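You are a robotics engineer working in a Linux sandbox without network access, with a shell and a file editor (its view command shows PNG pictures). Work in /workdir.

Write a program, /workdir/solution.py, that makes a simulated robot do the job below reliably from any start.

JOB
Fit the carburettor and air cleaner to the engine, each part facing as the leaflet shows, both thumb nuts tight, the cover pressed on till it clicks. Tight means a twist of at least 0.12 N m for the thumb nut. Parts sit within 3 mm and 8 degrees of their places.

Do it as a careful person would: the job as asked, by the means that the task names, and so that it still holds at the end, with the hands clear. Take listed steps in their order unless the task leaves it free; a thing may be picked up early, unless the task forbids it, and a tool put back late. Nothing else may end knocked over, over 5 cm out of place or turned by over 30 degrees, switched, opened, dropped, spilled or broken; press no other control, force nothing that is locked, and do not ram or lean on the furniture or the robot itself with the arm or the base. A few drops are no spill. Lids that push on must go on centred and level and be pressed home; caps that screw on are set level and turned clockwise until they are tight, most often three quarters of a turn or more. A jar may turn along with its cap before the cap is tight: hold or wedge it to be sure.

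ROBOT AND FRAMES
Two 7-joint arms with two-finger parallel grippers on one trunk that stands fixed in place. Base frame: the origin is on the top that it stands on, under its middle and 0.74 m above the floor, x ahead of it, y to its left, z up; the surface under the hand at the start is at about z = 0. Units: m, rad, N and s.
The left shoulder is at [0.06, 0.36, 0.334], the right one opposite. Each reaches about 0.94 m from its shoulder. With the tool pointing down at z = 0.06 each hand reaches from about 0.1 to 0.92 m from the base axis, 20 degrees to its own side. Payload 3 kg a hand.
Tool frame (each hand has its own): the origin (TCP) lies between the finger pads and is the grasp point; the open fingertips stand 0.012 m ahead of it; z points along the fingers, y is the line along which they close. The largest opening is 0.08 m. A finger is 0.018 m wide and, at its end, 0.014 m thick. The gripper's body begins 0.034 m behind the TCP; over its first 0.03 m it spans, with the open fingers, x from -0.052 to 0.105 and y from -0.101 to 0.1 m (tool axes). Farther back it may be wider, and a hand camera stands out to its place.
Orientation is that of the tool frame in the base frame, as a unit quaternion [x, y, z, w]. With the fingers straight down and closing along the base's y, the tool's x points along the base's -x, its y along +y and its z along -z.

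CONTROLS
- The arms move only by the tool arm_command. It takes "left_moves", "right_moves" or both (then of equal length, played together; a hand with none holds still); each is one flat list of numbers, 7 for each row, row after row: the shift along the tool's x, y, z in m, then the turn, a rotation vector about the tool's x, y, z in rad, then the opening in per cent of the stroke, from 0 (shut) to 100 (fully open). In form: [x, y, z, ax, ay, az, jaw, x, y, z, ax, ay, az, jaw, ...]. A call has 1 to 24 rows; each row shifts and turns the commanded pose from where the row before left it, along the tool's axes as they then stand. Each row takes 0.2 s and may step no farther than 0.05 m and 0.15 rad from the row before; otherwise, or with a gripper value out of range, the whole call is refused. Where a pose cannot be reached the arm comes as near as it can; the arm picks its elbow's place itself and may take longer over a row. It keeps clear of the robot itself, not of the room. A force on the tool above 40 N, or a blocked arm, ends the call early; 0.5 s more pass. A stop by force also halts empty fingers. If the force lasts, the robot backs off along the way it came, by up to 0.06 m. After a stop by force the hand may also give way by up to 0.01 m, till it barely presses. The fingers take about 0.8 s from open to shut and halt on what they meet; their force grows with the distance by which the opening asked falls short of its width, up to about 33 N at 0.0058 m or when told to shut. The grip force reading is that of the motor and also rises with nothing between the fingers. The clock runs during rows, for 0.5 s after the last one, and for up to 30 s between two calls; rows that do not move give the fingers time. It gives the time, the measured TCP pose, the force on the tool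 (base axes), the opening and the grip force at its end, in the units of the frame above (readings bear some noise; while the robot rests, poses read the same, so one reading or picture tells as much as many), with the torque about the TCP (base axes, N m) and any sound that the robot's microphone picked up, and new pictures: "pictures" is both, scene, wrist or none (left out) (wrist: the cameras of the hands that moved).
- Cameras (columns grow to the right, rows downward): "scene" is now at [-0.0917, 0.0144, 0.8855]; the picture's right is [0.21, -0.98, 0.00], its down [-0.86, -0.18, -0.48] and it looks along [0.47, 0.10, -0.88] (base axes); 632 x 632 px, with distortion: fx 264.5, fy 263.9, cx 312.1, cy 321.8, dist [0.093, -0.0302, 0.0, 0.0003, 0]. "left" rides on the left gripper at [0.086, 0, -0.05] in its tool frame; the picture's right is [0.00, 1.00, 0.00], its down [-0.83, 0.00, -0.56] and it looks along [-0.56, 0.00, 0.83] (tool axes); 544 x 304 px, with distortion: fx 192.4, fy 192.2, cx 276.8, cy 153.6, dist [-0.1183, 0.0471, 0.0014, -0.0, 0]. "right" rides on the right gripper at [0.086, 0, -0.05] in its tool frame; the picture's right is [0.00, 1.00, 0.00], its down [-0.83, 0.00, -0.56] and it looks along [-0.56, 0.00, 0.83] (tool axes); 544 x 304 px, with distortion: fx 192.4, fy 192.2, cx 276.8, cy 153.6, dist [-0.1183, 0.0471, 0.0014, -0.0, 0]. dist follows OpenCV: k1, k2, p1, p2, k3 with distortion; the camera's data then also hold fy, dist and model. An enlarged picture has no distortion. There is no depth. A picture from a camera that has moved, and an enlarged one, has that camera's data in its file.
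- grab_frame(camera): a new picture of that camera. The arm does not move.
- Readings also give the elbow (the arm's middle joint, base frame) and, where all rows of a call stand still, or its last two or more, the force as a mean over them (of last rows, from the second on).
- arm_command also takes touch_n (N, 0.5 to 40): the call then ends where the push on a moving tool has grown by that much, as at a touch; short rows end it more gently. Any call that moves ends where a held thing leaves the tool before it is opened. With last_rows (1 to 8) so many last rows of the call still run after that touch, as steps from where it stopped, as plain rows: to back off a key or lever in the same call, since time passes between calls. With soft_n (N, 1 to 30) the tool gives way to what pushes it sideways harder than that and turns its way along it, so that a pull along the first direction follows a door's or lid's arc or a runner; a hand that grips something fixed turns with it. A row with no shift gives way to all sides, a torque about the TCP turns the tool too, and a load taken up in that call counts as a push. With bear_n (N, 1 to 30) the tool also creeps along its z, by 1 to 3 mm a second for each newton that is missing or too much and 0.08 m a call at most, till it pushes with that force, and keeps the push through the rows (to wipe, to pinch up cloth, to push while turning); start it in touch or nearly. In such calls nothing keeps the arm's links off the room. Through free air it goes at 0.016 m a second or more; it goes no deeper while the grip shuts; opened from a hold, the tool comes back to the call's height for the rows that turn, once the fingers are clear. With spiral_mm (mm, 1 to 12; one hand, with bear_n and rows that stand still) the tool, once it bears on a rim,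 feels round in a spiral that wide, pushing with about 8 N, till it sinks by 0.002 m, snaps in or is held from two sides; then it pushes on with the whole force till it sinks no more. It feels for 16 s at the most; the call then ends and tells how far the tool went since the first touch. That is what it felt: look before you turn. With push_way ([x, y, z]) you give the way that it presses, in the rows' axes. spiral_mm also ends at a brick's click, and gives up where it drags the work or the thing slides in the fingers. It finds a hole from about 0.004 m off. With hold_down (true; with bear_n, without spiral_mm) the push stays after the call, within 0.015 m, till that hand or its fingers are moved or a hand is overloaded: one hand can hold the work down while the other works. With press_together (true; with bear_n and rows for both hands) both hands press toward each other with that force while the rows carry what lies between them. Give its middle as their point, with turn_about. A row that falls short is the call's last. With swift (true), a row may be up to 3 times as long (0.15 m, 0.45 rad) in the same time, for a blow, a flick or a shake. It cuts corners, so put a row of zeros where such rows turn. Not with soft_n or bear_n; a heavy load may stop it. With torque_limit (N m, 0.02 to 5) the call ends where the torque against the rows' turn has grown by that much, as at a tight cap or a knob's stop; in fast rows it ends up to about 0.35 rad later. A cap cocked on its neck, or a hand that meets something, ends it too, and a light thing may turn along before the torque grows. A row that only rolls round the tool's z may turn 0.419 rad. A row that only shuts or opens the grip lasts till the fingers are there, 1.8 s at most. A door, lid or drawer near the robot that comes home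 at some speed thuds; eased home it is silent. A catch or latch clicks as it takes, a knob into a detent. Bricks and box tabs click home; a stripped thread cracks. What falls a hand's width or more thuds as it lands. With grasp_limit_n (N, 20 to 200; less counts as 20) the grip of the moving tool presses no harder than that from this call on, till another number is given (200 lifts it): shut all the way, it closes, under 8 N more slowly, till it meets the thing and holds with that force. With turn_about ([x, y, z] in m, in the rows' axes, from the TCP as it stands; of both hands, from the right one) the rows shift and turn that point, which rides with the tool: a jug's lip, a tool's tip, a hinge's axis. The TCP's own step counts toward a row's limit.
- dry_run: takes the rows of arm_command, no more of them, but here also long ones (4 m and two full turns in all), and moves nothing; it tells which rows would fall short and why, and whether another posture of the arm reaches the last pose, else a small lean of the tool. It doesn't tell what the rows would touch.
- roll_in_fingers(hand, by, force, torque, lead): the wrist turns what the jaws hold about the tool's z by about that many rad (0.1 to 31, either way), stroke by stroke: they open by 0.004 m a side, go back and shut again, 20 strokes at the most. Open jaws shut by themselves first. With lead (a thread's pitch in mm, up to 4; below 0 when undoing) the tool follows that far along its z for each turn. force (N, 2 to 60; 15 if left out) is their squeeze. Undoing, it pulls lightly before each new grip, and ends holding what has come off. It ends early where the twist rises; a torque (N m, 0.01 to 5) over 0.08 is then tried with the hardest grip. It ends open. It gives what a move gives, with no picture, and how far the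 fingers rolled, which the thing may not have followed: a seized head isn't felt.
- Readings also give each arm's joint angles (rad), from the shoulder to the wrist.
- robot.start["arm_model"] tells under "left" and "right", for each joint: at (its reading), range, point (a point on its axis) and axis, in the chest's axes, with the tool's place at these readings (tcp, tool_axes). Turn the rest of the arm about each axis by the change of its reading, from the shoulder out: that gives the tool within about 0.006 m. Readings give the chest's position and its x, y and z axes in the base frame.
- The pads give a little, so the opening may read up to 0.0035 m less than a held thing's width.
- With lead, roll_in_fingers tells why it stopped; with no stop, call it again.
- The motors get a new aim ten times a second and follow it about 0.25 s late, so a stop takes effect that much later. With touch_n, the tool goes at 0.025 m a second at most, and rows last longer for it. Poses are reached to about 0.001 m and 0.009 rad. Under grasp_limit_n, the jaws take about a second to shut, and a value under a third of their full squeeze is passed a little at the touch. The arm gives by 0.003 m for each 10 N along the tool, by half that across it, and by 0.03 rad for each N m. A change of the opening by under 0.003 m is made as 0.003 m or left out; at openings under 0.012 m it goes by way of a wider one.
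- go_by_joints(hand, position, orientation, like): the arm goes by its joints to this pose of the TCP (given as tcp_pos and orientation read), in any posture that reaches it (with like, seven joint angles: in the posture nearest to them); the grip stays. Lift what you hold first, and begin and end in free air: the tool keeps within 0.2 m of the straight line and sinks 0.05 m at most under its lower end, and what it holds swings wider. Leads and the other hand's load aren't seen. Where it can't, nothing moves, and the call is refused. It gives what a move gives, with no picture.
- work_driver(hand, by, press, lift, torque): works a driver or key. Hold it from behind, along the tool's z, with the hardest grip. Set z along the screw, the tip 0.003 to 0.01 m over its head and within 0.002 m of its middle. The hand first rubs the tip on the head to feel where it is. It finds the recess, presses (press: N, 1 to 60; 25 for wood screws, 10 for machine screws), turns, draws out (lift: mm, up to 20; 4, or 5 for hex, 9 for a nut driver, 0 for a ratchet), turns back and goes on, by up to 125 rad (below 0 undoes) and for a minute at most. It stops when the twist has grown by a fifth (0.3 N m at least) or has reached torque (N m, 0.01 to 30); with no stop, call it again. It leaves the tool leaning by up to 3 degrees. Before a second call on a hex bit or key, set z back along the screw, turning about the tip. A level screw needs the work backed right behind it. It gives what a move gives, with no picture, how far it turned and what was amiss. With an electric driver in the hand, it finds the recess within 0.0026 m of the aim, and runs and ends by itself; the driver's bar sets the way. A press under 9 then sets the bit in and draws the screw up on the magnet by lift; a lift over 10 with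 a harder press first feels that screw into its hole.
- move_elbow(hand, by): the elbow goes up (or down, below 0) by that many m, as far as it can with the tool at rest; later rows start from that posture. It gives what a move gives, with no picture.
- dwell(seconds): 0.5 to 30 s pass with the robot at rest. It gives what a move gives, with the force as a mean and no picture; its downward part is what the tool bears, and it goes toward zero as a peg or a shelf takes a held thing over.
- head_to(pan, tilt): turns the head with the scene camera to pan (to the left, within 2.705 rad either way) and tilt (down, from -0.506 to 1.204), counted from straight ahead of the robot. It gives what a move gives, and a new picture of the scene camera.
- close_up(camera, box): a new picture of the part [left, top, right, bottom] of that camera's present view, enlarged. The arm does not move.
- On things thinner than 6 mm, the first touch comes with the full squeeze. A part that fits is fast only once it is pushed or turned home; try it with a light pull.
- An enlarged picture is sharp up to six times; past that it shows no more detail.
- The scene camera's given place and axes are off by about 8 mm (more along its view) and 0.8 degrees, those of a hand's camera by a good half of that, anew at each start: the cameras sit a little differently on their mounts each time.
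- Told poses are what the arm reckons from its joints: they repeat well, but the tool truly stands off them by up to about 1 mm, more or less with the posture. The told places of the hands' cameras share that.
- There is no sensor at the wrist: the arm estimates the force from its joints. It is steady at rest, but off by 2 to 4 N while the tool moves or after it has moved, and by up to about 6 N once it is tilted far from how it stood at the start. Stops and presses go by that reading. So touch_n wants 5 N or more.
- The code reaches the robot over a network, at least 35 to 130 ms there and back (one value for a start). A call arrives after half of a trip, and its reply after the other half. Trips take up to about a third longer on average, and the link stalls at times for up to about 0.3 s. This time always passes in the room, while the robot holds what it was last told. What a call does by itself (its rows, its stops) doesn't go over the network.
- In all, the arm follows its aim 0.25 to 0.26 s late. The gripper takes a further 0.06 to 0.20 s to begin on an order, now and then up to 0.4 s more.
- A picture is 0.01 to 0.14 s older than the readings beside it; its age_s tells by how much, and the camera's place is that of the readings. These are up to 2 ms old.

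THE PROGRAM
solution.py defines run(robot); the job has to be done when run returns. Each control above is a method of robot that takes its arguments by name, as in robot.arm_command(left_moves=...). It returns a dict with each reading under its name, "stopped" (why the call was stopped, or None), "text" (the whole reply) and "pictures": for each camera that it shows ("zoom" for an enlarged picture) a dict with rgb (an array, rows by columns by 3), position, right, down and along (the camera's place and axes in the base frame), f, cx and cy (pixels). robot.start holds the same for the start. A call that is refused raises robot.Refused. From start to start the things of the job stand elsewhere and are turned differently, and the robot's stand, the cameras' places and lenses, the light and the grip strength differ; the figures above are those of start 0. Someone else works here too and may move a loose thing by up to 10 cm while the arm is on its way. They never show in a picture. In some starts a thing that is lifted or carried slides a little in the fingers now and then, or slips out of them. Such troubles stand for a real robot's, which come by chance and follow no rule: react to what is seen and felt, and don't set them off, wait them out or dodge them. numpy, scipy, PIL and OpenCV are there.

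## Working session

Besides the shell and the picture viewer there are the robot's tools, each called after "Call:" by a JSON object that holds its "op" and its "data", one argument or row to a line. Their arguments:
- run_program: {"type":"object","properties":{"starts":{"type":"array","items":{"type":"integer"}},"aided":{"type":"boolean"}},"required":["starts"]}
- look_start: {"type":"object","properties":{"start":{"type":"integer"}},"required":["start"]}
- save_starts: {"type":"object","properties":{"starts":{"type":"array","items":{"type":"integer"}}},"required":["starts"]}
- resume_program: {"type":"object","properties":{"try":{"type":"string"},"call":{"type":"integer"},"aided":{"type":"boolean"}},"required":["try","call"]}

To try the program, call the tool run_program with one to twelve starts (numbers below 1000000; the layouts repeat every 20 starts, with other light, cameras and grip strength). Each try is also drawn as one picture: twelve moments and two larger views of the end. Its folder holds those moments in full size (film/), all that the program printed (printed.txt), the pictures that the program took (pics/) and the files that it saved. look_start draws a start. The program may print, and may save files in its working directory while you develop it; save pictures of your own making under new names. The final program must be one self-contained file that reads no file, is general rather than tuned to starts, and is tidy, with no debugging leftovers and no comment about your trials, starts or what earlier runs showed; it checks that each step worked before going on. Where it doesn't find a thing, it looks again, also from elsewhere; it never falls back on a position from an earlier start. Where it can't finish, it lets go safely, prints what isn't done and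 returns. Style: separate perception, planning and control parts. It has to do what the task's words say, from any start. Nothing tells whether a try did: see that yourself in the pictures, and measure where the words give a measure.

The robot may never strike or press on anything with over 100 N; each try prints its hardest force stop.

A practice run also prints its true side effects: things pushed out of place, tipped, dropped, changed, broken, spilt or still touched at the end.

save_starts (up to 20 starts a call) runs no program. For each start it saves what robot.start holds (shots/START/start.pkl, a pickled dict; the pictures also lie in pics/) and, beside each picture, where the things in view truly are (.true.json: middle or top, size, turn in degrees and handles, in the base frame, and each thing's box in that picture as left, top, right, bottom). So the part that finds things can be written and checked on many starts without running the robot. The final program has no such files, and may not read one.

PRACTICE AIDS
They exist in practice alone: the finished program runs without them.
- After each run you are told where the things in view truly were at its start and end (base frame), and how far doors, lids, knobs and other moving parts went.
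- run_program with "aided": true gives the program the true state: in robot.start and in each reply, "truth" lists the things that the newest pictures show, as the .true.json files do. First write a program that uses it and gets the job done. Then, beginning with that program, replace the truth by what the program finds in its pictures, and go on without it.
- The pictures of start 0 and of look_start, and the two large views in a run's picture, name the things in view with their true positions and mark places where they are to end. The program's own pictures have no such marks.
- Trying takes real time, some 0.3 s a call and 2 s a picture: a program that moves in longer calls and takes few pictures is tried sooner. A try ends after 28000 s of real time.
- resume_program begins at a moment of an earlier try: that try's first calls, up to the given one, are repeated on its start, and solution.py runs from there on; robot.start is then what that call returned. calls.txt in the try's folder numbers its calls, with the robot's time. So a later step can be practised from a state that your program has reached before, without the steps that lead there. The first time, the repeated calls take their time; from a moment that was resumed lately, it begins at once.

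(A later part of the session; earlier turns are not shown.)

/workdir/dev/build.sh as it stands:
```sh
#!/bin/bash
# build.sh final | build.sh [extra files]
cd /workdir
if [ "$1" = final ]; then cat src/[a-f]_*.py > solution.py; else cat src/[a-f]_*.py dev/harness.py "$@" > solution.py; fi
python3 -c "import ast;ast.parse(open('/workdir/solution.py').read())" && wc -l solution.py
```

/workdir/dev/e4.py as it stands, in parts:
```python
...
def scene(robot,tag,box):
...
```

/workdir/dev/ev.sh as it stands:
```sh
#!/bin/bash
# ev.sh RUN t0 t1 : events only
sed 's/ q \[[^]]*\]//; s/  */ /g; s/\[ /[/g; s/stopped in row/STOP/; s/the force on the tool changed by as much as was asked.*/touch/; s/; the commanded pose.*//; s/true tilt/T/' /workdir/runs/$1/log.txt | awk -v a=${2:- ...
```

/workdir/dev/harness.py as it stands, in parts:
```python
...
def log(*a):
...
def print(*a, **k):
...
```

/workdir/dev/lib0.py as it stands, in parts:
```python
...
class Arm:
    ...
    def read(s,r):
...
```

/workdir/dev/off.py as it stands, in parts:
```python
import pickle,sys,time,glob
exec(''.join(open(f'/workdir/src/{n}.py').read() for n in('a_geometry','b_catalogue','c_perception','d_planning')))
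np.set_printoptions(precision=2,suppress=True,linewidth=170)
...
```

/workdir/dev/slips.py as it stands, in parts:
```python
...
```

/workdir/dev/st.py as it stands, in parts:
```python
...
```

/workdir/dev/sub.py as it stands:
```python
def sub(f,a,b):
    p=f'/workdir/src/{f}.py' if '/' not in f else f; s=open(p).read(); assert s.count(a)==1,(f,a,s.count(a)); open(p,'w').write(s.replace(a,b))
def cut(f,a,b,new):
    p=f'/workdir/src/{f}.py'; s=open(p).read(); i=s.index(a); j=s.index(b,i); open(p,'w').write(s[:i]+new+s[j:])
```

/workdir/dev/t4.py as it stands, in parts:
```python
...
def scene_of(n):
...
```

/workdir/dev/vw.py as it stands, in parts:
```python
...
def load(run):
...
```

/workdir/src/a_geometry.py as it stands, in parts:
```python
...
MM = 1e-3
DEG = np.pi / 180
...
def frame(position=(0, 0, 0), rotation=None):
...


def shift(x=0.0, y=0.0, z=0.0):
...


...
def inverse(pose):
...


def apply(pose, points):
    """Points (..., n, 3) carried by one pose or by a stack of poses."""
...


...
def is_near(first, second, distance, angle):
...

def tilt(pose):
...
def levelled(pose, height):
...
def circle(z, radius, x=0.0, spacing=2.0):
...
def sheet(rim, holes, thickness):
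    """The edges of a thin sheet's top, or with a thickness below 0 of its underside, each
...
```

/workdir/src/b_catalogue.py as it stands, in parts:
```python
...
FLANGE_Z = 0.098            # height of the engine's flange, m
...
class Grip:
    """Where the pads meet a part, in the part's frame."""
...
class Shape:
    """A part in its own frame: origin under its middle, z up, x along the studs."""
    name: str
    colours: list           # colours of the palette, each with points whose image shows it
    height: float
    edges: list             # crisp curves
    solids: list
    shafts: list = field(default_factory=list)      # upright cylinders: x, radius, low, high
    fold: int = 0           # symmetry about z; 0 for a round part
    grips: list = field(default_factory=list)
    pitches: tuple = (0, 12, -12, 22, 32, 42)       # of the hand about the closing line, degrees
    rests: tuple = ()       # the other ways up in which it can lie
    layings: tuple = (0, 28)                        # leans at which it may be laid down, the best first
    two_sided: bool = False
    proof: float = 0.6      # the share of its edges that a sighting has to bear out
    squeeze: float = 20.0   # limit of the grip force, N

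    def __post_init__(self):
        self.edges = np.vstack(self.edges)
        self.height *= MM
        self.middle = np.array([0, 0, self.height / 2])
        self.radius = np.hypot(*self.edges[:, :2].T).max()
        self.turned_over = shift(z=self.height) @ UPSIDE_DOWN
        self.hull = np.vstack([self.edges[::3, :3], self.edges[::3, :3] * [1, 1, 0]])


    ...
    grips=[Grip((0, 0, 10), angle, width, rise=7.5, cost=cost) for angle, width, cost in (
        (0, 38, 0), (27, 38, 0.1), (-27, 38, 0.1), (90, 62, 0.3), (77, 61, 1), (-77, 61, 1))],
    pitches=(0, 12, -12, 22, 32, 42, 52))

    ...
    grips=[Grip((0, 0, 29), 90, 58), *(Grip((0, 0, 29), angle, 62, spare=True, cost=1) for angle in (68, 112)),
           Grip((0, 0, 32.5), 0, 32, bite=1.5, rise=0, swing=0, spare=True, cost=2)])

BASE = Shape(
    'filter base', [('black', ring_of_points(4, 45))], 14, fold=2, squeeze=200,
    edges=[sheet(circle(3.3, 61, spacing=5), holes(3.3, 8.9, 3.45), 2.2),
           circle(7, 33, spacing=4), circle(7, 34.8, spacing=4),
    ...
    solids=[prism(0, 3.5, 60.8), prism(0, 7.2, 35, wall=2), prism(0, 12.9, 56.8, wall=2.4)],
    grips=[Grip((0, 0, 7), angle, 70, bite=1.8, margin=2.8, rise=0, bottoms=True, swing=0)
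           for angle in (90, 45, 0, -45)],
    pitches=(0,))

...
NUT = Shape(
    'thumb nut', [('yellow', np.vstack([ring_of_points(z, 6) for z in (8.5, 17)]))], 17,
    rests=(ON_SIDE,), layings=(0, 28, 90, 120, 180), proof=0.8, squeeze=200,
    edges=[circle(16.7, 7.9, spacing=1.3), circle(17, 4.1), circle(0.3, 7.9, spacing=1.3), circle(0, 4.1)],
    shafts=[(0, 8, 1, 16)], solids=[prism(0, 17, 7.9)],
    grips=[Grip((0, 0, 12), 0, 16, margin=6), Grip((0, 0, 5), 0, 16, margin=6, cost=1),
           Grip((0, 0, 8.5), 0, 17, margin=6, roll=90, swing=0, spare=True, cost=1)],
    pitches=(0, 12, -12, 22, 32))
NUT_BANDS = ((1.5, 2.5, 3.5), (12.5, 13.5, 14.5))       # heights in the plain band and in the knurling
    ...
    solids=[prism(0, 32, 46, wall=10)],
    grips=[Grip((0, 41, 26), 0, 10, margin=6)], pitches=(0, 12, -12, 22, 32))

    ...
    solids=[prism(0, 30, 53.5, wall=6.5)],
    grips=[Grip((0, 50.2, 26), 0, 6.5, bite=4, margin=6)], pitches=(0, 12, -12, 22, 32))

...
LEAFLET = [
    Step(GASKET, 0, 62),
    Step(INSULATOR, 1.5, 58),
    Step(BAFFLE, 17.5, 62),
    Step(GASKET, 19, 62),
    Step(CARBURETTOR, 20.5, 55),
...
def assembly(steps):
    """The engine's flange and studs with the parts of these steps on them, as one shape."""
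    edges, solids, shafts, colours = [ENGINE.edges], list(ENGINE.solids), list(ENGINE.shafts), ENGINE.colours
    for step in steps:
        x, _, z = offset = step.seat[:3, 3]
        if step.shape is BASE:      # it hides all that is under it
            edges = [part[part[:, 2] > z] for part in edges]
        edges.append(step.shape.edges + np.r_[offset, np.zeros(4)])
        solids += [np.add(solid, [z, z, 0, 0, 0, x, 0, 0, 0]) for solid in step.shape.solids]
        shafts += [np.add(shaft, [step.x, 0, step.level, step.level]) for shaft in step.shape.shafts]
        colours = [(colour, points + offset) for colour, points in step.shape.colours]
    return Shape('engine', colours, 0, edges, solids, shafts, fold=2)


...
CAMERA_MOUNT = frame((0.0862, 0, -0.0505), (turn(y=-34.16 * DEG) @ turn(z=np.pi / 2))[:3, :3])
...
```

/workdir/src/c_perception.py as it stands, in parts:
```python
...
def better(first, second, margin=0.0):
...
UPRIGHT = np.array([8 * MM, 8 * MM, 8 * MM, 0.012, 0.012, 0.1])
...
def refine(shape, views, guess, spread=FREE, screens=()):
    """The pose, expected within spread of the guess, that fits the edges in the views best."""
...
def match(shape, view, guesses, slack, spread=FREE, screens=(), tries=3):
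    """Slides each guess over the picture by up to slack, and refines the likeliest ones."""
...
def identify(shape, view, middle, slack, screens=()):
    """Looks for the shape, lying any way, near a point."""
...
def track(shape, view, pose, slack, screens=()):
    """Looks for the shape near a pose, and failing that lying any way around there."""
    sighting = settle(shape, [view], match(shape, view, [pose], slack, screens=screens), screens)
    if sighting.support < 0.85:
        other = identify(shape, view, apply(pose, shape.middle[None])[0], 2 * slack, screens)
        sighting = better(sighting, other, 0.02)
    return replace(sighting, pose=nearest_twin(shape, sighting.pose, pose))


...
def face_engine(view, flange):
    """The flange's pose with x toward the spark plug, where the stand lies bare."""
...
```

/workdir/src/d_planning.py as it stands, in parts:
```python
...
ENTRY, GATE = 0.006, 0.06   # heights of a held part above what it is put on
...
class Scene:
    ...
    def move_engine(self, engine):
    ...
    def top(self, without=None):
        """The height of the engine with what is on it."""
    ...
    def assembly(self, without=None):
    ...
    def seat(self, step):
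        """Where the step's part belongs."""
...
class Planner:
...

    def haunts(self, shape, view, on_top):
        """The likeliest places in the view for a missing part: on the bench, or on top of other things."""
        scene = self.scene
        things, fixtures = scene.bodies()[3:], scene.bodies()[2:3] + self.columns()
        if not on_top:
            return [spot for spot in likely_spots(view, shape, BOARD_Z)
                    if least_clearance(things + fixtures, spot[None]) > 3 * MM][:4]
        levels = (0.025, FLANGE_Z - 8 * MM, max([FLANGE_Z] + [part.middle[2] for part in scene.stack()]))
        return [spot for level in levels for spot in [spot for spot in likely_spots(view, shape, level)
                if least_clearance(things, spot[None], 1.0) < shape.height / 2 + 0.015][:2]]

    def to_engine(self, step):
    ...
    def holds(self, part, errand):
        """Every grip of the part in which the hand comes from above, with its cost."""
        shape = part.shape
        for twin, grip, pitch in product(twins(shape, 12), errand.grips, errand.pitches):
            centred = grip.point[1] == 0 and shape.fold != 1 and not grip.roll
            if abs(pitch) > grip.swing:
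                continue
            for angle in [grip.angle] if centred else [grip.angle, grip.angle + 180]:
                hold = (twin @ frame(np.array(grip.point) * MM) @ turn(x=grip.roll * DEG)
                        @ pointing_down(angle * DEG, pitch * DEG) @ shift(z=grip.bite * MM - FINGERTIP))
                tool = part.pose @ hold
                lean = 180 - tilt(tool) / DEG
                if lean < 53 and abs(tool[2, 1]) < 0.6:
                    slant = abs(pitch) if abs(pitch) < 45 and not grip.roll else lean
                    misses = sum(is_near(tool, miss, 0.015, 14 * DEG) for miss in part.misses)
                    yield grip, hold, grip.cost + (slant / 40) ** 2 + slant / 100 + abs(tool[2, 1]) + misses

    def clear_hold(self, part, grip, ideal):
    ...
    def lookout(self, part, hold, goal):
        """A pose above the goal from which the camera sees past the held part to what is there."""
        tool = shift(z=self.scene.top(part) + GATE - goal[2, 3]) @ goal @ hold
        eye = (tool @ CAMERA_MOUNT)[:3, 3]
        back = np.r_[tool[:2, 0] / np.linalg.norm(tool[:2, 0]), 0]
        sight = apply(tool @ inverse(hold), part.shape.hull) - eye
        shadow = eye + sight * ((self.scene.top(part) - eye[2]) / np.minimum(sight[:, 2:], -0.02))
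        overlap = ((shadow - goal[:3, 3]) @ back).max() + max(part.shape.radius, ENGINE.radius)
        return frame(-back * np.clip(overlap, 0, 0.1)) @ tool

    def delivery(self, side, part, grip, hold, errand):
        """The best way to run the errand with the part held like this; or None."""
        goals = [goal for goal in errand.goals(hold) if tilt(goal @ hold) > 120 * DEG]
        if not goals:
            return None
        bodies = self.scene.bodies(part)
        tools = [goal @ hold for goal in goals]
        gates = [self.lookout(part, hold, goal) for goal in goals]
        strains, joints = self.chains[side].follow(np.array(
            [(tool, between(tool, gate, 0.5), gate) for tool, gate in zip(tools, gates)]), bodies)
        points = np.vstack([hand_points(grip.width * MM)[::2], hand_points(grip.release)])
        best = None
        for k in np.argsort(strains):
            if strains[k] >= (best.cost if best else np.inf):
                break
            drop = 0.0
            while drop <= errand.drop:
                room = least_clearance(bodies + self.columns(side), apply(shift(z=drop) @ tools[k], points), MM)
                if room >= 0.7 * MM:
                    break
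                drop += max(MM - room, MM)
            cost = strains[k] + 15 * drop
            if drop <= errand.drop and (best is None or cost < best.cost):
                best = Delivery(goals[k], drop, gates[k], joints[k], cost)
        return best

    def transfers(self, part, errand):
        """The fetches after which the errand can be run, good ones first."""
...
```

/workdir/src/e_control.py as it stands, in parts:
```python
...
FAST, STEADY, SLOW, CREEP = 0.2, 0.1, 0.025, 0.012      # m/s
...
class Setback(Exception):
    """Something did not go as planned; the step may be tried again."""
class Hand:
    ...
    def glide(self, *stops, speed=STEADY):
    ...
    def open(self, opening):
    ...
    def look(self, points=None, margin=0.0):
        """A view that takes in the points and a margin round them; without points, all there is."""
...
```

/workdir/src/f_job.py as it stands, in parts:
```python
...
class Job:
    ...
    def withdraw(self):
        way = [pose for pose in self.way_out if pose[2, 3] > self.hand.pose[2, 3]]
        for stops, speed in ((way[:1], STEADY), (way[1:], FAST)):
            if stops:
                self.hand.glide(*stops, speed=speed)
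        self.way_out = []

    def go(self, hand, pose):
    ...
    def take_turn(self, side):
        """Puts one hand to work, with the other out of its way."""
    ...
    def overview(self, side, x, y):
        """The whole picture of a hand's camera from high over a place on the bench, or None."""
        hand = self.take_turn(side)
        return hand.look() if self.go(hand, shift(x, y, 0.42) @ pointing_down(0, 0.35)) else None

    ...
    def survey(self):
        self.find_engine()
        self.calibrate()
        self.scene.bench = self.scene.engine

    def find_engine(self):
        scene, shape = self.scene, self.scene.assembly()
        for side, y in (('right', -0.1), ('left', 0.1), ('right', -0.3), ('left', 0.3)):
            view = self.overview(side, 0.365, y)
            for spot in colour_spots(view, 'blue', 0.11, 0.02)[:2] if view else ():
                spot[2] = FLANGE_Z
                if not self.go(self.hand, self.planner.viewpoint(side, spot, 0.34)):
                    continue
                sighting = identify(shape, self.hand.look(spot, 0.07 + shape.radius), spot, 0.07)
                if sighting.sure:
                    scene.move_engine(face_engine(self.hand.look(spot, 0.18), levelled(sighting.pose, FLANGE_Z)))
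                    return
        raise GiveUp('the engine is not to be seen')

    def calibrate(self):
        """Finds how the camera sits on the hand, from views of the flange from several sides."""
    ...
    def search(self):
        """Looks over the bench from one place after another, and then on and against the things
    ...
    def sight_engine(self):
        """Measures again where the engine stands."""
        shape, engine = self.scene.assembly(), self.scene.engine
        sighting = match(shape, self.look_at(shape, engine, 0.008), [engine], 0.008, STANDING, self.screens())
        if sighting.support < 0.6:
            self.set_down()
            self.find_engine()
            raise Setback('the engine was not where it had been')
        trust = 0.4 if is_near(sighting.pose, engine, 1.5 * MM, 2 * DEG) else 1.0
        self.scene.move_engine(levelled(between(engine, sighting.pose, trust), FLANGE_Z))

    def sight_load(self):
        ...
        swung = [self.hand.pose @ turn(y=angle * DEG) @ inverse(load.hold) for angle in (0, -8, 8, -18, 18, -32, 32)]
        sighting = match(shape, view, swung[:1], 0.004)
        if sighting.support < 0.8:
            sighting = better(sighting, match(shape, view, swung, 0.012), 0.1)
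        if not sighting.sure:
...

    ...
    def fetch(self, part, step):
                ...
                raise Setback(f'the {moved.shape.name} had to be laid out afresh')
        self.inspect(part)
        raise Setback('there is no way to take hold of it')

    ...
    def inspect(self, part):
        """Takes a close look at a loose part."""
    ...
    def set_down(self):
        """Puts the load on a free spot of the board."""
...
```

```bash
cd /workdir && W=170 dev/ev.sh 021_start80 | awk '/===== thumb/{p=1} /===== filter el/{p=0} p' | grep -v -E "tighten" | head -50; echo; W=170 dev/ev.sh 021_start89 | awk '/===== thumb/{p=1} /===== filter el/{p=0} p' | grep -v -E "tighten" | head -30; W=170 dev/ev.sh 021_start84 | awk '/===== filter el/{p=1} /===== pre/{p=0} p'
```

```text
 277.1 ===== thumb nut cpu 12.6 real 479
 277.1 PLAN thumb nut right angle 0 relpitch 0 tilt 0 cost 1.08 [1.2 -0.4 0. 2.6 0. 1. -0.9]
 281.6 v72 pick track thumb nut sup 0.99 col 0.72 [184.8 12.5 8.4] tilt 0.0 yaw 3.9 ERR [-0.2 0.5 -0.6] T 0 yaw -80.0
 284.8 v73 pick track thumb nut sup 1.00 col 0.52 [184.7 12.1 9.3] tilt 0.0 yaw 3.9 ERR [-0.3 0.1 0.3] T 0 yaw -80.0
 284.8 v73 pick settle thumb nut sup 0.96 col 0.53 [185.1 11.8 9.7] tilt 0.0 yaw 3.6 ERR [0.1 -0.2 0.7] T 0 yaw -80.0
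 293.4 v74 sight_load match thumb nut sup 0.90 col 0.52 [375.5 128.8 238.1] tilt 0.5 yaw 0.2 ERR [0.5 0.8 1.1] T 0 yaw -83.0
 293.4 v74 sight_load refine thumb nut sup 0.96 col 0.53 [375.8 128.2 238.4] tilt 0.2 yaw 0.2 ERR [0.8 0.2 1.4] T 0 yaw -83.0
 293.4 v75 sight_engine match engine sup 0.76 col 0.96 [375.3 149.9 98. ] tilt 0.0 yaw -89.9 ERR [0.3 -0.1 0. ] T 0 yaw -90.0
 295.3 v76 sight_load match thumb nut sup 0.99 col 0.39 [374.7 129.3 187.5] tilt 1.6 yaw 0.3 ERR [-0.3 0.3 0.5] T 0 yaw -83.0
 295.3 v76 sight_load refine thumb nut sup 0.94 col 0.36 [375.1 128.6 187.9] tilt 0.5 yaw 0.2 ERR [0.1 -0.4 0.9] T 0 yaw -83.0
 298.3 #237 r arm 6 {'touch_n': 11.0} p [374.8 128. 182.8] F [-0.6 -0.6 2.5] w 15.4 g 31 STOP 6 (right hand): touch
 382.8 ===== thumb nut cpu 14.7 real 952
 382.8 PLAN thumb nut left angle 0 relpitch 82 tilt 31 cost 3.28 [1. -0.4 0.2 2.5 -0.3 1.4 1.2]
 394.2 v91 pick track thumb nut sup 0.99 col 0.60 [205.6 205.4 9.3] tilt 89.7 yaw 90.9 ERR [-0.4 -0.6 1.3] T 90 yaw -90.0
 394.2 PRINT thumb nut: it lies otherwise than it seemed
 397.4 PLAN thumb nut right angle 0 relpitch 97 tilt 8 cost 1.95 [1.2 0.1 -0. 2. 0.1 1.1 1.1]
 408.7 v92 pick track thumb nut sup 0.99 col 0.52 [205.6 205.8 8.9] tilt 89.1 yaw 90.8 ERR [-0.4 -0.2 0.9] T 90 yaw -90.0
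 411.9 v93 pick track thumb nut sup 1.00 col 0.36 [206. 205.7 8.6] tilt 91.0 yaw 91.0 ERR [0. -0.3 0.6] T 90 yaw -90.0
 411.9 v93 pick settle thumb nut sup 0.97 col 0.37 [205.6 205.8 9.1] tilt 89.2 yaw 90.3 ERR [-0.4 -0.2 1.1] T 90 yaw -90.0
 427.0 #293 r arm 6 {'touch_n': 7.0} p [414.4 -119.9 25.7] F [-1.7 0.7 0.5] w 15.0 g 31 STOP 6 (right hand): touch
 433.1 v94 inspect track thumb nut sup 0.85 col 0.69 [414.2 -118.1 17.8] tilt 89.0 yaw 179.2 ERR [-0.8 -0.1 -0.2] T 90 yaw 0.0
 433.1 PRINT thumb nut: the thumb nut had to be laid out afresh
 433.1 PLAN thumb nut right angle 0 relpitch 75 tilt 14 cost 1.54 [0.1 -0.4 0.4 2.6 0.5 0.9 -1.4]
 440.2 v95 pick track thumb nut sup 0.99 col 0.73 [414.4 -118.1 18.8] tilt 89.3 yaw -179.6 ERR [-0.6 -0.1 0.8] T 90 yaw 0.0
 443.2 v96 pick track thumb nut sup 0.98 col 0.80 [414.8 -118.1 18.8] tilt 89.5 yaw -179.8 ERR [-0.2 -0.1 0.8] T 90 yaw 0.0
 443.2 v96 pick settle thumb nut sup 0.98 col 0.80 [414.7 -117.9 18.7] tilt 89.5 yaw -179.8 ERR [-0.3 0.1 0.7] T 90 yaw 0.0
 458.6 #313 r arm 6 {'touch_n': 7.0} p [414.1 -110.1 31.3] F [-2.4 0.7 0.6] w 15.0 g 31 STOP 6 (right hand): touch
 465.1 v97 inspect track thumb nut sup 0.92 col 1.00 [421.3 -106.4 12.7] tilt 20.2 yaw 94.2 ERR [4.3 2.6 -6.3] T 0 yaw -21.0
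 465.1 PRINT thumb nut: the thumb nut had to be laid out afresh
 465.1 PLAN thumb nut right angle 0 relpitch 12 tilt 8 cost 1.51 [0.4 -0.4 0.2 2.6 0.1 0.8 -0. ]
 468.5 v98 pick track thumb nut sup 0.99 col 0.90 [417.5 -109. 18.2] tilt 2.7 yaw 91.8 ERR [0.5 0. -0.8] T 0 yaw -21.0
 468.5 PRINT thumb nut: it lies otherwise than it seemed
 471.3 PLAN thumb nut right angle 0 relpitch 0 tilt 3 cost 0.81 [0.6 -0.3 -0. 2.4 0. 1. -0.5]
 475.1 v99 pick track thumb nut sup 1.00 col 0.86 [418.1 -108.2 16.8] tilt 2.6 yaw 92.8 ERR [1.1 0.8 -2.2] T 0 yaw -21.0
 478.3 v100 pick track thumb nut sup 0.98 col 0.85 [417.3 -109.7 19.3] tilt 0.0 yaw 92.6 ERR [0.3 -0.7 0.3] T 0 yaw -21.0
 478.3 v100 pick settle thumb nut sup 0.98 col 0.85 [417.7 -109. 18.5] tilt 2.3 yaw 92.5 ERR [0.7 -0. -0.5] T 0 yaw -21.0
 486.8 v101 sight_load match thumb nut sup 0.98 col 0.39 [375.4 172.8 242.2] tilt 0.6 yaw 135.0 ERR [0.4 0.8 0.2] T 2 yaw 22.0
 486.8 v101 sight_load refine thumb nut sup 1.00 col 0.38 [375.5 172.5 242.3] tilt 0.2 yaw 135.0 ERR [0.5 0.5 0.3] T 2 yaw 22.0
 486.8 v102 sight_engine match engine sup 0.72 col 0.89 [375.1 150.1 98.1] tilt 0.0 yaw -89.8 ERR [0.1 0.1 0.1] T 0 yaw -90.0
 488.7 v103 sight_load match thumb nut sup 1.00 col 0.08 [375. 172.2 192. ] tilt 0.6 yaw 134.2 ERR [-0. 1.2 1. ] T 2 yaw 21.0
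 488.7 v103 sight_load refine thumb nut sup 1.00 col 0.08 [375. 172.2 192. ] tilt 0.1 yaw 134.2 ERR [-0. 1.2 1. ] T 2 yaw 21.0
 492.9 #343 r arm 3 {'touch_n': 11.0} p [374.8 172.7 181.7] F [-2. 1. -0.3] w 15.0 g 32 STOP 3 (right hand): touch

 238.6 ===== thumb nut cpu 11.3 real 451
 238.6 PLAN thumb nut right angle 0 relpitch 0 tilt 0 cost 1.18 [1.2 -0.4 -0. 2.6 -0. 1. 1.2]
 244.4 v67 pick track thumb nut sup 0.99 col 0.66 [204.2 16.7 9.7] tilt 0.0 yaw 0.2 ERR [-0.8 -0.3 0.7] T 0 yaw 17.0
 247.6 v68 pick track thumb nut sup 1.00 col 0.00 [224.4 43.3 24.3] tilt 99.6 yaw 15.1 ERR [23.4 -59.7 15.3] T 0 yaw 18.0
 247.6 v68 pick settle thumb nut sup 0.26 col 0.00 [204.7 16.7 8.8] tilt 0.0 yaw 0.1 ERR [3.7 -86.3 -0.2] T 0 yaw 18.0
 247.6 PRINT thumb nut: it lies otherwise than it seemed
 250.8 PLAN thumb nut left angle 0 relpitch 82 tilt 25 cost 1.93 [1.2 -0.3 0.1 2.5 -0.3 1.3 -3. ]
 264.4 v69 pick track thumb nut sup 0.81 col 0.03 [197.8 58.1 33.4] tilt 94.6 yaw 21.0 ERR [-3.2 -44.9 24.4] T 0 yaw 18.0
 264.4 PRINT thumb nut: it lies otherwise than it seemed
 267.3 PLAN thumb nut left angle 0 relpitch 82 tilt 22 cost 1.84 [1.3 -0.4 0.1 2.6 -0.3 1.3 -2.9]
 274.4 v70 pick track thumb nut sup 0.62 col 0.46 [202.8 64.3 37.4] tilt 8.6 yaw 11.8 ERR [1.8 -38.7 28.4] T 0 yaw 18.0
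 274.4 PRINT thumb nut: it is no longer where it was
 285.0 v72 seek identify thumb nut sup 0.91 col 0.74 [200.4 98.4 15.1] tilt 0.0 yaw 0.0 ERR [-0.6 -4.6 6.1] T 0 yaw 18.0
 285.0 PLAN thumb nut right angle 0 relpitch 0 tilt 0 cost 1.30 [1.3 -0.2 -0. 2.3 -0. 1. 1.3]
 289.9 v73 pick track thumb nut sup 1.00 col 0.66 [199.9 102.6 10.1] tilt 0.0 yaw 0.1 ERR [-1.1 -0.4 1.1] T 0 yaw 18.0
 293.4 v74 pick track thumb nut sup 1.00 col 0.66 [200. 102.2 9.6] tilt 0.0 yaw 0.1 ERR [-1. -0.8 0.6] T 0 yaw 18.0
 293.4 v74 pick settle thumb nut sup 0.99 col 0.65 [200.4 102.4 9.2] tilt 0.0 yaw 0.0 ERR [-0.6 -0.6 0.2] T 0 yaw 18.0
 304.1 v75 sight_load match thumb nut sup 1.00 col 0.81 [375.8 27.9 237.9] tilt 2.5 yaw 90.2 ERR [-0.2 -0.1 0.9] T 1 yaw 108.0
 304.1 v75 sight_load refine thumb nut sup 0.97 col 0.79 [375.7 28. 237.7] tilt 0.2 yaw 90.2 ERR [-0.3 0. 0.7] T 1 yaw 108.0
 304.1 v76 sight_engine match engine sup 0.73 col 0.91 [375.2 50. 98. ] tilt 0.0 yaw -90.0 ERR [0.2 -0. -0. ] T 0 yaw -90.0
 306.2 v77 sight_load match thumb nut sup 1.00 col 0.67 [375.4 28.2 188. ] tilt 2.2 yaw 90.1 ERR [-0.6 0.2 -0. ] T 1 yaw 108.0
 306.2 v77 sight_load refine thumb nut sup 0.91 col 0.65 [375.4 28.2 187.9] tilt 0.3 yaw 90.1 ERR [-0.6 0.2 -0.1] T 1 yaw 108.0
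 309.3 #238 r arm 6 {'touch_n': 11.0} p [374.6 28.5 181.7] F [0. -0.8 -0.6] w 15.2 g 39 STOP 6 (right hand): touch
 393.3 ===== thumb nut cpu 21.3 real 1164
 393.3 PLAN thumb nut right angle 0 relpitch 0 tilt 1 cost 1.55 [1.2 -0. -0. 2.2 -0. 1. -0.9]
 397.3 v92 pick track thumb nut sup 0.99 col 0.77 [233. 151. 18.6] tilt 0.0 yaw -0.4 ERR [-1. 0. -0.4] T 0 yaw -140.0
 400.4 v93 pick track thumb nut sup 0.98 col 0.79 [233.4 151.2 19.8] tilt 0.0 yaw -0.4 ERR [-0.6 0.2 0.8] T 0 yaw -140.0
 400.4 v93 pick settle thumb nut sup 0.98 col 0.79 [233.8 150. 20.7] tilt 0.0 yaw -0.4 ERR [-0.2 -1. 1.7] T 0 yaw -140.0
 408.6 v94 sight_load match thumb nut sup 1.00 col 0.52 [374.6 73.8 240.4] tilt 1.8 yaw 0.4 ERR [-0.4 0.8 0.4] T 1 yaw -140.0
 408.6 v95 sight_engine match engine sup 0.82 col 0.75 [375.1 50.7 98. ] tilt 0.0 yaw -90.2 ERR [0.1 0.7 -0. ] T 0 yaw -90.0
 432.6 ===== filter element cpu 15.8 real 1738
 432.6 PLAN filter element right angle 0 relpitch 0 tilt 0 cost 0.09 [-0.1 -0.3 0. 2.4 0. 1. -1.2]
 440.7 v108 pick track filter element sup 0.95 col 1.00 [471.3 -373.3 25.3] tilt 0.2 yaw 1.7 ERR [0.3 1.7 -0.7] T 0 yaw 74.0
 443.7 v109 pick track filter element sup 0.88 col 0.84 [471.2 -373.3 25.4] tilt 0.4 yaw 2.3 ERR [0.2 1.7 -0.6] T 0 yaw 74.0
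 443.7 v109 pick settle filter element sup 0.87 col 0.85 [471.3 -373.3 25.3] tilt 0.4 yaw 1.6 ERR [0.3 1.7 -0.7] T 0 yaw 74.0
 452.9 v110 sight_load match filter element sup 0.56 col 0.82 [357. 10.7 247.7] tilt 1.5 yaw 46.6 ERR [-1. 0.7 -1.3] T 1 yaw 119.0
 452.9 v110 sight_load match filter element sup 0.56 col 0.82 [357. 10.7 247.7] tilt 1.5 yaw 46.6 ERR [-1. 0.7 -1.3] T 1 yaw 119.0
 452.9 PRINT filter element: it is not in the fingers as it should be
 455.2 v111 sight_load match filter element sup 0.89 col 0.81 [356.7 10.6 248.3] tilt 0.2 yaw 46.6 ERR [-1.3 1.6 -0.7] T 1 yaw 118.0
 455.2 v112 sight_engine match engine sup 0.82 col 0.98 [374.3 -49.3 99.2] tilt 0.0 yaw -90.2 ERR [-0.7 0.7 1.2] T 0 yaw -90.0
 457.3 v113 sight_load match filter element sup 0.86 col 0.81 [375. -49.8 199.6] tilt 0.5 yaw 47.2 ERR [-1. 1.2 -0.4] T 1 yaw 120.0
 457.3 v113 sight_load refine filter element sup 0.82 col 0.81 [374.7 -49.7 199.4] tilt 0.4 yaw 45.6 ERR [-1.3 1.3 -0.6] T 1 yaw 120.0
```

```bash
cd /workdir && python3 dev/vw.py 3 021_start89 68 69 70 021_start84 110 111 021_start93 63 021_start80 103 97 021_start93 76
```

```text
(no output)
```

View /workdir/pics/a.png

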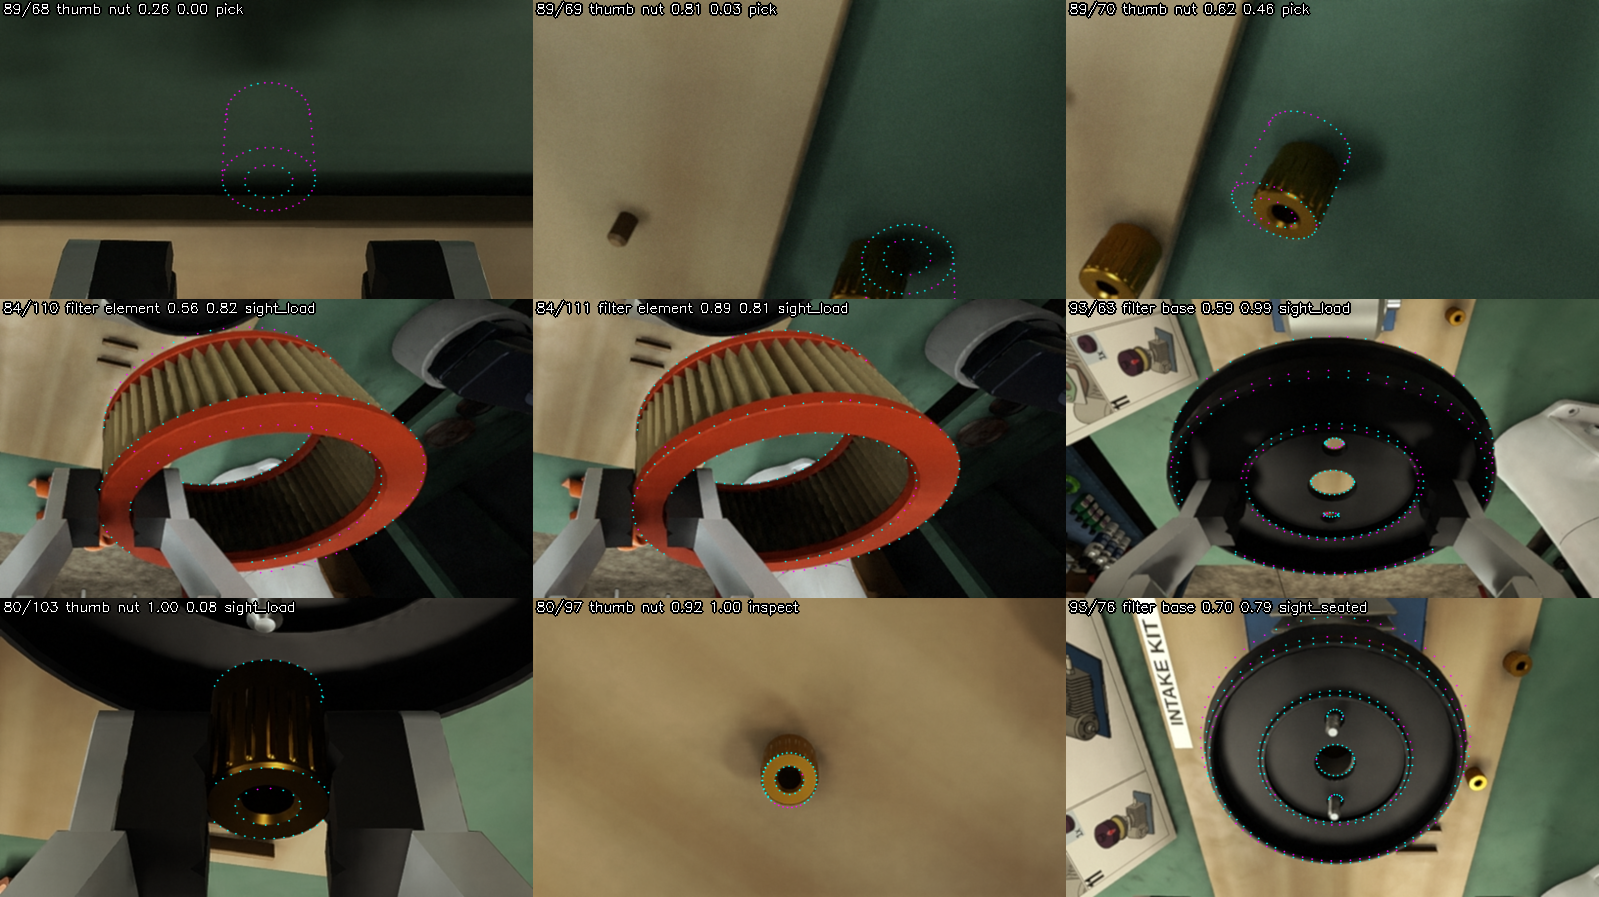

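```bash
cd /workdir && cp -r src src_v5 && python3 - <<'E'
import re,glob,collections,numpy as np
D=collections.defaultdict(list)
for f in sorted(glob.glob('runs/019_start*/log.txt')+glob.glob('runs/021_start*/log.txt')):
    for l in open(f):
        m=re.search(r' v\d+ (pick|seek|inspect) (track|identify) (.*) sup (\S+) col (\S+) .*ERR \[([^]]*)\]',l)
        if m and float(m[4])>.55:
            e=np.linalg.norm(np.array(m[6].split(),float)[:2]); D[(m[3],e<10)].append((float(m[5]),float(m[4])))
for k in sorted(D):
    a=sorted(D[k]); print(k,len(a),a[:5] if k[1] else sorted(a,key=lambda x:-x[1]-.3*x[0])[:6])
E
```

```text
('baffle plate', np.False_) 2 [(0.62, 0.56), (0.45, 0.6)]
('baffle plate', np.True_) 108 [(0.26, 0.93), (0.26, 0.95), (0.44, 0.96), (0.46, 0.94), (0.46, 0.98)]
('carburettor', np.False_) 12 [(0.24, 1.0), (0.21, 0.81), (0.18, 0.64), (0.12, 0.64), (0.18, 0.62), (0.1, 0.64)]
('carburettor', np.True_) 82 [(0.44, 0.92), (0.45, 0.9), (0.45, 0.93), (0.47, 0.89), (0.47, 0.94)]
('filter base', np.False_) 13 [(0.85, 0.86), (0.86, 0.81), (0.81, 0.81), (0.85, 0.79), (0.74, 0.8), (0.74, 0.8)]
('filter base', np.True_) 89 [(0.71, 0.92), (0.72, 0.89), (0.75, 0.9), (0.76, 0.91), (0.82, 0.8)]
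('filter cover', np.True_) 73 [(0.77, 0.98), (0.81, 0.92), (0.84, 0.94), (0.84, 0.97), (0.85, 0.9)]
('filter element', np.True_) 51 [(0.79, 0.86), (0.81, 0.89), (0.82, 0.88), (0.83, 0.88), (0.84, 0.88)]
('gasket', np.True_) 168 [(0.78, 1.0), (0.8, 1.0), (0.84, 1.0), (0.86, 1.0), (0.86, 1.0)]
('insulator block', np.True_) 118 [(0.05, 0.91), (0.34, 0.95), (0.36, 0.93), (0.38, 0.96), (0.48, 0.93)]
('pre-filter sleeve', np.True_) 53 [(0.87, 0.8), (0.87, 0.81), (0.88, 0.78), (0.88, 0.81), (0.88, 0.81)]
('thumb nut', np.False_) 70 [(0.84, 0.76), (0.64, 0.81), (0.0, 1.0), (0.94, 0.71), (0.87, 0.73), (0.93, 0.68)]
('thumb nut', np.True_) 135 [(0.1, 1.0), (0.12, 0.98), (0.13, 0.99), (0.2, 0.99), (0.25, 1.0)]
```

```bash
cd /workdir && python3 - <<'E'
exec(open('dev/sub.py').read())
# --- catalogue
sub('b_catalogue','''        (0, 38, 0), (27, 38, 0.1), (-27, 38, 0.1), (90, 62, 0.3), (77, 61, 1), (-77, 61, 1))],
    pitches=(0, 12, -12, 22, 32, 42, 52))''','''        (0, 38, 0), (27, 38, 0.1), (-27, 38, 0.1), (90, 62, 0.3), (77, 61, 1), (-77, 61, 1))])''')
sub('b_catalogue','''    pitches: tuple = (0, 12, -12, 22, 32, 42)       # of the hand about the closing line, degrees''',
'''    pitches: tuple = (0, 12, -12, 22, 32)           # of the hand about the closing line, degrees''')
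sub('b_catalogue','''           Grip((0, 0, 32.5), 0, 32, bite=1.5, rise=0, swing=0, spare=True, cost=2)])''',
'''           Grip((0, 0, 32.5), 0, 32, bite=1.5, rise=0, swing=0, spare=True, cost=2)],
    pitches=(0, 12, -12, 22, 32, 42))''')
sub('b_catalogue','''14, fold=2, squeeze=200,
    edges=[sheet(circle(3.3, 61''','''14, fold=2, proof=0.55, squeeze=200,
    edges=[sheet(circle(3.3, 61''')
sub('b_catalogue','''    grips=[Grip((0, 0, 7), angle, 70, bite=1.8, margin=2.8, rise=0, bottoms=True, swing=0)
           for angle in (90, 45, 0, -45)],
    pitches=(0,))''','''    grips=[*(Grip((0, 0, 7), angle, 70, bite=1.8, margin=2.8, rise=0, bottoms=True, swing=0, cost=2)
             for angle in (90, 45, 0, -45)),
           *(Grip((-55.6 * np.sin(angle * DEG), 55.6 * np.cos(angle * DEG), 10), angle, 3, bite=4, margin=3.2, rise=1.5)
             for angle in (90, 45, 0, -45))],
    pitches=(0, 12))''')
sub('b_catalogue','''           Grip((0, 0, 8.5), 0, 17, margin=6, roll=90, swing=0, spare=True, cost=1)],
    pitches=(0, 12, -12, 22, 32))''','''           *(Grip((0, 0, 8.5), angle, width, margin=6, roll=90, swing=23, spare=True, cost=cost)
             for angle, width, cost in ((0, 17, 1), (25, 20, 3), (-25, 20, 3), (65, 20, 3), (-65, 20, 3)))])''')
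sub('b_catalogue','''    grips=[Grip((0, 41, 26), 0, 10, margin=6)], pitches=(0, 12, -12, 22, 32))''','''    grips=[Grip((0, 41, 26), 0, 10, margin=6)])''')
sub('b_catalogue','''bite=4, margin=6)], pitches=(0, 12, -12, 22, 32))''','''bite=4, margin=6)])''')
# --- perception
sub('c_perception','''        sighting = better(sighting, other, 0.02)
    return replace''','''        if other.colour > 0.15:
            sighting = better(sighting, other, 0.02)
    return replace''')
sub('b_catalogue','''    return Shape('engine', colours, 0, edges, solids, shafts, fold=2)''',
'''    return Shape('engine', colours, 0, edges, solids, shafts, fold=1 if len(steps) > 2 else 2)''')
# --- planning
sub('d_planning','''            centred = grip.point[1] == 0 and shape.fold != 1 and not grip.roll
''','''            centred = not any(grip.point[:2]) and shape.fold != 1 and not grip.roll
''')
sub('d_planning','''                if lean < 53 and abs(tool[2, 1]) < 0.6:
                    slant = abs(pitch) if abs(pitch) < 45 and not grip.roll else lean
                    misses = sum(is_near(tool, miss, 0.015, 14 * DEG) for miss in part.misses)
                    yield grip, hold, grip.cost + (slant / 40) ** 2 + slant / 100 + abs(tool[2, 1]) + misses
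''','''                if lean > 53 or abs(tool[2, 1]) > 0.6:
                    continue
                slant = abs(pitch) if abs(pitch) < 45 and not grip.roll else lean
                misses = sum(is_near(tool, miss, 0.015, 14 * DEG) for miss in part.misses)
                if misses < 2:
                    yield grip, hold, grip.cost + (slant / 40) ** 2 + slant / 100 + abs(tool[2, 1]) + misses
''')
sub('d_planning','''    def haunts(self''','''    def outward(self, pose):
        """The level direction from the nearest column to the pose."""
        reach = min((pose[:2, 3] - chain.shoulder[:2] for chain in self.chains.values()), key=np.linalg.norm)
        return reach / np.linalg.norm(reach)

    def haunts(self''')
cut('d_planning','''        tool = shift(z=self.scene.top(part) + GATE''','''    def delivery(self''','''        top, radius = self.scene.top(part), self.scene.assembly(part).radius
        tool = shift(z=top + GATE - goal[2, 3]) @ goal @ hold
        eye = (tool @ CAMERA_MOUNT)[:3, 3]
        back = np.r_[tool[:2, 0] / np.linalg.norm(tool[:2, 0]), 0]
        # The picture's edge runs along the tool's z; between it and the part's shadow the view is free.
        sight = np.vstack([tool[:3, 2], apply(tool @ inverse(hold), part.shape.hull) - eye])
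        reach = (eye + sight * ((top - eye[2]) / np.minimum(sight[:, 2:], -0.02)) - goal[:3, 3]) @ back
        edge, shadow = reach[0], reach[1:].max()
        return frame(-back * np.clip(shadow + min(radius, (edge - shadow) / 2), 0, 0.1)) @ tool

''')
# --- job
sub('f_job','''        way = [pose for pose in self.way_out if pose[2, 3] > self.hand.pose[2, 3]]
        for stops, speed in ((way[:1], STEADY), (way[1:], FAST)):
            if stops:
                self.hand.glide(*stops, speed=speed)
        self.way_out = []
''','''        """Lifts the hand along the way out. If the robot itself is in the way, shifts that for the next try."""
        hand = self.hand
        way = [pose for pose in self.way_out if pose[2, 3] > hand.pose[2, 3]]
        try:
            for stops, speed in ((way[:1], STEADY), (way[1:], FAST)):
                if stops:
                    hand.glide(*stops, speed=speed)
        except Setback:
            if not hand.stopped:
                aside = shift(*0.015 * self.planner.outward(hand.pose), 3 * MM)
                self.way_out = [aside @ pose for pose in (hand.aim, *way)]
            raise
        self.way_out = []
''')
sub('f_job','''        self.find_engine()
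        self.calibrate()
        self.scene.bench = self.scene.engine
''','''        self.find_engine()
        self.scene.bench = self.scene.engine
''')
sub('f_job','''                sighting = identify(shape, self.hand.look(spot, 0.07 + shape.radius), spot, 0.07)
                if sighting.sure:
                    scene.move_engine(face_engine(self.hand.look(spot, 0.18), levelled(sighting.pose, FLANGE_Z)))
                    return
''','''                view = self.hand.look(spot, 0.07 + shape.radius)
                sighting = identify(shape, view, spot, 0.07)
                if sighting.sure:
                    flange = match(shape, view, [levelled(sighting.pose, sighting.pose[2, 3])], 0.012, UPRIGHT).pose
                    scene.move_engine(face_engine(self.hand.look(spot, 0.18), levelled(flange, FLANGE_Z)))
                    return self.calibrate()
''')
sub('f_job','''        hand = self.take_turn(side)
        return hand.look() if''','''        hand = self.take_turn(side)
        return hand.look() if''')
sub('f_job','''        if sighting.support < 0.6:
            self.set_down()''','''        if sighting.support < 0.55:
            self.set_down()''')
sub('f_job','''        sighting = match(shape, view, swung[:1], 0.004)
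''','''        sighting = better(refine(shape, [view], pose), match(shape, view, [pose], 0.004))
''')
sub('f_job','''        self.inspect(part)
        raise Setback('there is no way''','''        part.misses = []
        self.inspect(part)
        raise Setback('there is no way''')
E
cat > dev/t27.py <<'E'
import sys
sys.argv=sys.argv[:1]; __name__='x'
exec(open('/workdir/dev/t4.py').read())
for n in (1,4,10):
    sc=scene_of(n); pl=Planner(pickle.load(open(f'shots/{n}/start.pkl','rb')),sc)
    for step,part in zip(LEAFLET,sc.parts):
        e=pl.to_engine(step); f=next(pl.transfers(part,e),None)
        if f:
            d=pl.delivery(f.side,part,f.grip,f.hold,e)
            print(n,step.shape.name,f.side,f.grip.angle,f.grip.width,'relpitch %.0f'%(180-tilt(f.hold)/DEG),'cost %.2f %.2f'%(f.cost,d.cost),'drop',d.drop,'back %.0f'%(np.linalg.norm((d.gate-d.goal@f.hold)[:2,3])*1000),'R %.0f'%(sc.assembly().radius*1000))
        part.pose=sc.seat(step); part.step=step
E
python3 dev/t27.py; python3 dev/t4.py 1 4 10 | grep -E "base|cover|gask|sleeve" | cut -c1-110
```

```text
1 gasket right 0 38 relpitch 0 cost 1.65 0.09 drop 0.00499999999999999 back 5 R 31
1 baffle plate left 90 68 relpitch 22 cost 1.45 0.24 drop 0.010798756504256844 back 41 R 31
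1 gasket left 0 38 relpitch 0 cost 0.98 0.47 drop 0.027750000000000576 back 16 R 43
1 carburettor left 90 58 relpitch 0 cost 0.24 0.13 drop 0.0 back 10 R 43
1 filter base right 45 3 relpitch 0 cost 0.71 0.02 drop 0.0 back 63 R 43
1 thumb nut left 0 16 relpitch 12 cost 0.58 0.02 drop 0.0 back 24 R 61
1 thumb nut right 0 16 relpitch 0 cost 1.16 0.01 drop 0.0 back 1 R 61
1 filter element right 0 10 relpitch 0 cost 0.16 0.01 drop 0.0 back 52 R 61
1 pre-filter sleeve right 0 6.5 relpitch 0 cost 0.82 0.17 drop 0.011000000000000013 back 58 R 61
1 filter cover right 0 35 relpitch 32 cost 1.65 0.02 drop 0.0 back 100 R 61
4 gasket left 0 38 relpitch 0 cost 1.32 0.09 drop 0.004999999999999997 back 4 R 31
4 baffle plate left 90 68 relpitch 22 cost 1.44 0.24 drop 0.010798756504256879 back 41 R 31
4 gasket left 0 38 relpitch 0 cost 0.93 0.43 drop 0.027750000000000576 back 16 R 43
4 carburettor left 90 58 relpitch 0 cost 0.47 0.10 drop 0.0 back 10 R 43
4 filter base right 45 3 relpitch 0 cost 0.50 0.03 drop 0.0 back 63 R 43
4 thumb nut left 0 16 relpitch 12 cost 1.01 0.01 drop 0.0 back 24 R 61
4 thumb nut left 0 16 relpitch 0 cost 1.45 0.02 drop 0.0 back 1 R 61
4 filter element right 0 10 relpitch 0 cost 0.09 0.02 drop 0.0 back 52 R 61
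4 pre-filter sleeve right 0 6.5 relpitch 12 cost 1.01 0.21 drop 0.012783795620295017 back 74 R 61
4 filter cover right 0 35 relpitch 32 cost 1.74 0.02 drop 0.0 back 100 R 61
10 gasket right 0 38 relpitch 0 cost 1.91 0.08 drop 0.004999999999999993 back 5 R 31
10 insulator block left 0 38 relpitch 32 cost 2.03 0.49 drop 0.027714415403654193 back 55 R 31
10 baffle plate left 90 68 relpitch 12 cost 1.35 0.33 drop 0.013258874519898045 back 26 R 31
10 gasket left 0 38 relpitch 22 cost 1.59 0.55 drop 0.03056186630129101 back 55 R 43
10 carburettor left 90 58 relpitch 0 cost 0.28 0.29 drop 0.0 back 10 R 43
10 filter base right 45 3 relpitch 0 cost 0.93 0.01 drop 0.0 back 62 R 43
10 thumb nut right 0 16 relpitch 0 cost 1.86 0.00 drop 0.0 back 1 R 61
10 thumb nut right 0 16 relpitch 12 cost 1.84 0.01 drop 0.0 back 0 R 61
10 filter element right 0 10 relpitch 0 cost 0.40 0.00 drop 0.0 back 52 R 61
10 pre-filter sleeve right 0 6.5 relpitch 0 cost 0.86 0.17 drop 0.011 back 58 R 61
10 filter cover left 0 35 relpitch 0 cost 1.51 0.16 drop 0.0 back 66 R 61
  gasket            0.4s kind 0 right ang   0 relpitch   0 tilt  0 cost 1.65+0.09 drop  5 back   5 [ 1.2  0.3 
  gasket            0.3s kind 0 left  ang   0 relpitch   0 tilt  0 cost 0.98+0.47 drop 28 back  16 [ 0.4 -0.6 
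  filter base       0.3s kind 0 right ang  45 relpitch   0 tilt  0 cost 0.71+0.02 drop  0 back  63 [ 0.4 -0.1 
  pre-filter sleeve 0.7s kind 0 right ang   0 relpitch   0 tilt  0 cost 0.82+0.17 drop 11 back  58 [ 0.7 -0.5 
  filter cover      0.3s kind 0 right ang   0 relpitch  32 tilt 32 cost 1.65+0.02 drop  0 back 100 [ 0.2 -0.3 
  gasket            0.4s kind 0 left  ang   0 relpitch   0 tilt  0 cost 1.32+0.09 drop  5 back   4 [ 0.8 -0.7 
  gasket            0.3s kind 0 left  ang   0 relpitch   0 tilt  0 cost 0.93+0.43 drop 28 back  16 [ 0.6 -0.4 
  filter base       0.3s kind 0 right ang  45 relpitch   0 tilt  0 cost 0.50+0.03 drop  0 back  63 [ 0.4 -0.3 
  pre-filter sleeve 0.7s kind 0 right ang   0 relpitch  12 tilt 12 cost 1.01+0.21 drop 13 back  74 [ 0.6 -0.6 
  filter cover      0.3s kind 0 right ang   0 relpitch  32 tilt 32 cost 1.74+0.02 drop  0 back 100 [-0.2 -0.3 
  gasket            0.3s kind 0 right ang   0 relpitch   0 tilt  0 cost 1.91+0.08 drop  5 back   5 [ 1.2  0.6 
  gasket            0.3s kind 0 left  ang   0 relpitch  22 tilt 22 cost 1.59+0.55 drop 31 back  55 [-0.2 -0.6 
  filter base       0.3s kind 0 right ang  45 relpitch   0 tilt  0 cost 0.93+0.01 drop  0 back  62 [ 0.6 -0.1 
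  pre-filter sleeve 0.8s kind 0 right ang   0 relpitch   0 tilt  0 cost 0.86+0.17 drop 11 back  58 [ 0.9 -0.3 
  filter cover      0.3s kind 0 left  ang   0 relpitch   0 tilt  6 cost 1.51+0.16 drop  0 back  66 [ 1.3 -0.  
```

```bash
cd /workdir && cat > dev/x8.py <<'E'
LEAFLET[:] = [s for s in LEAFLET if s.shape is not NUT]
E
dev/build.sh dev/x8.py; nohup python3 dev/t25.py 1 500 > /tmp/mc2.txt 2>&1 &
```

```text
1932 solution.py
```

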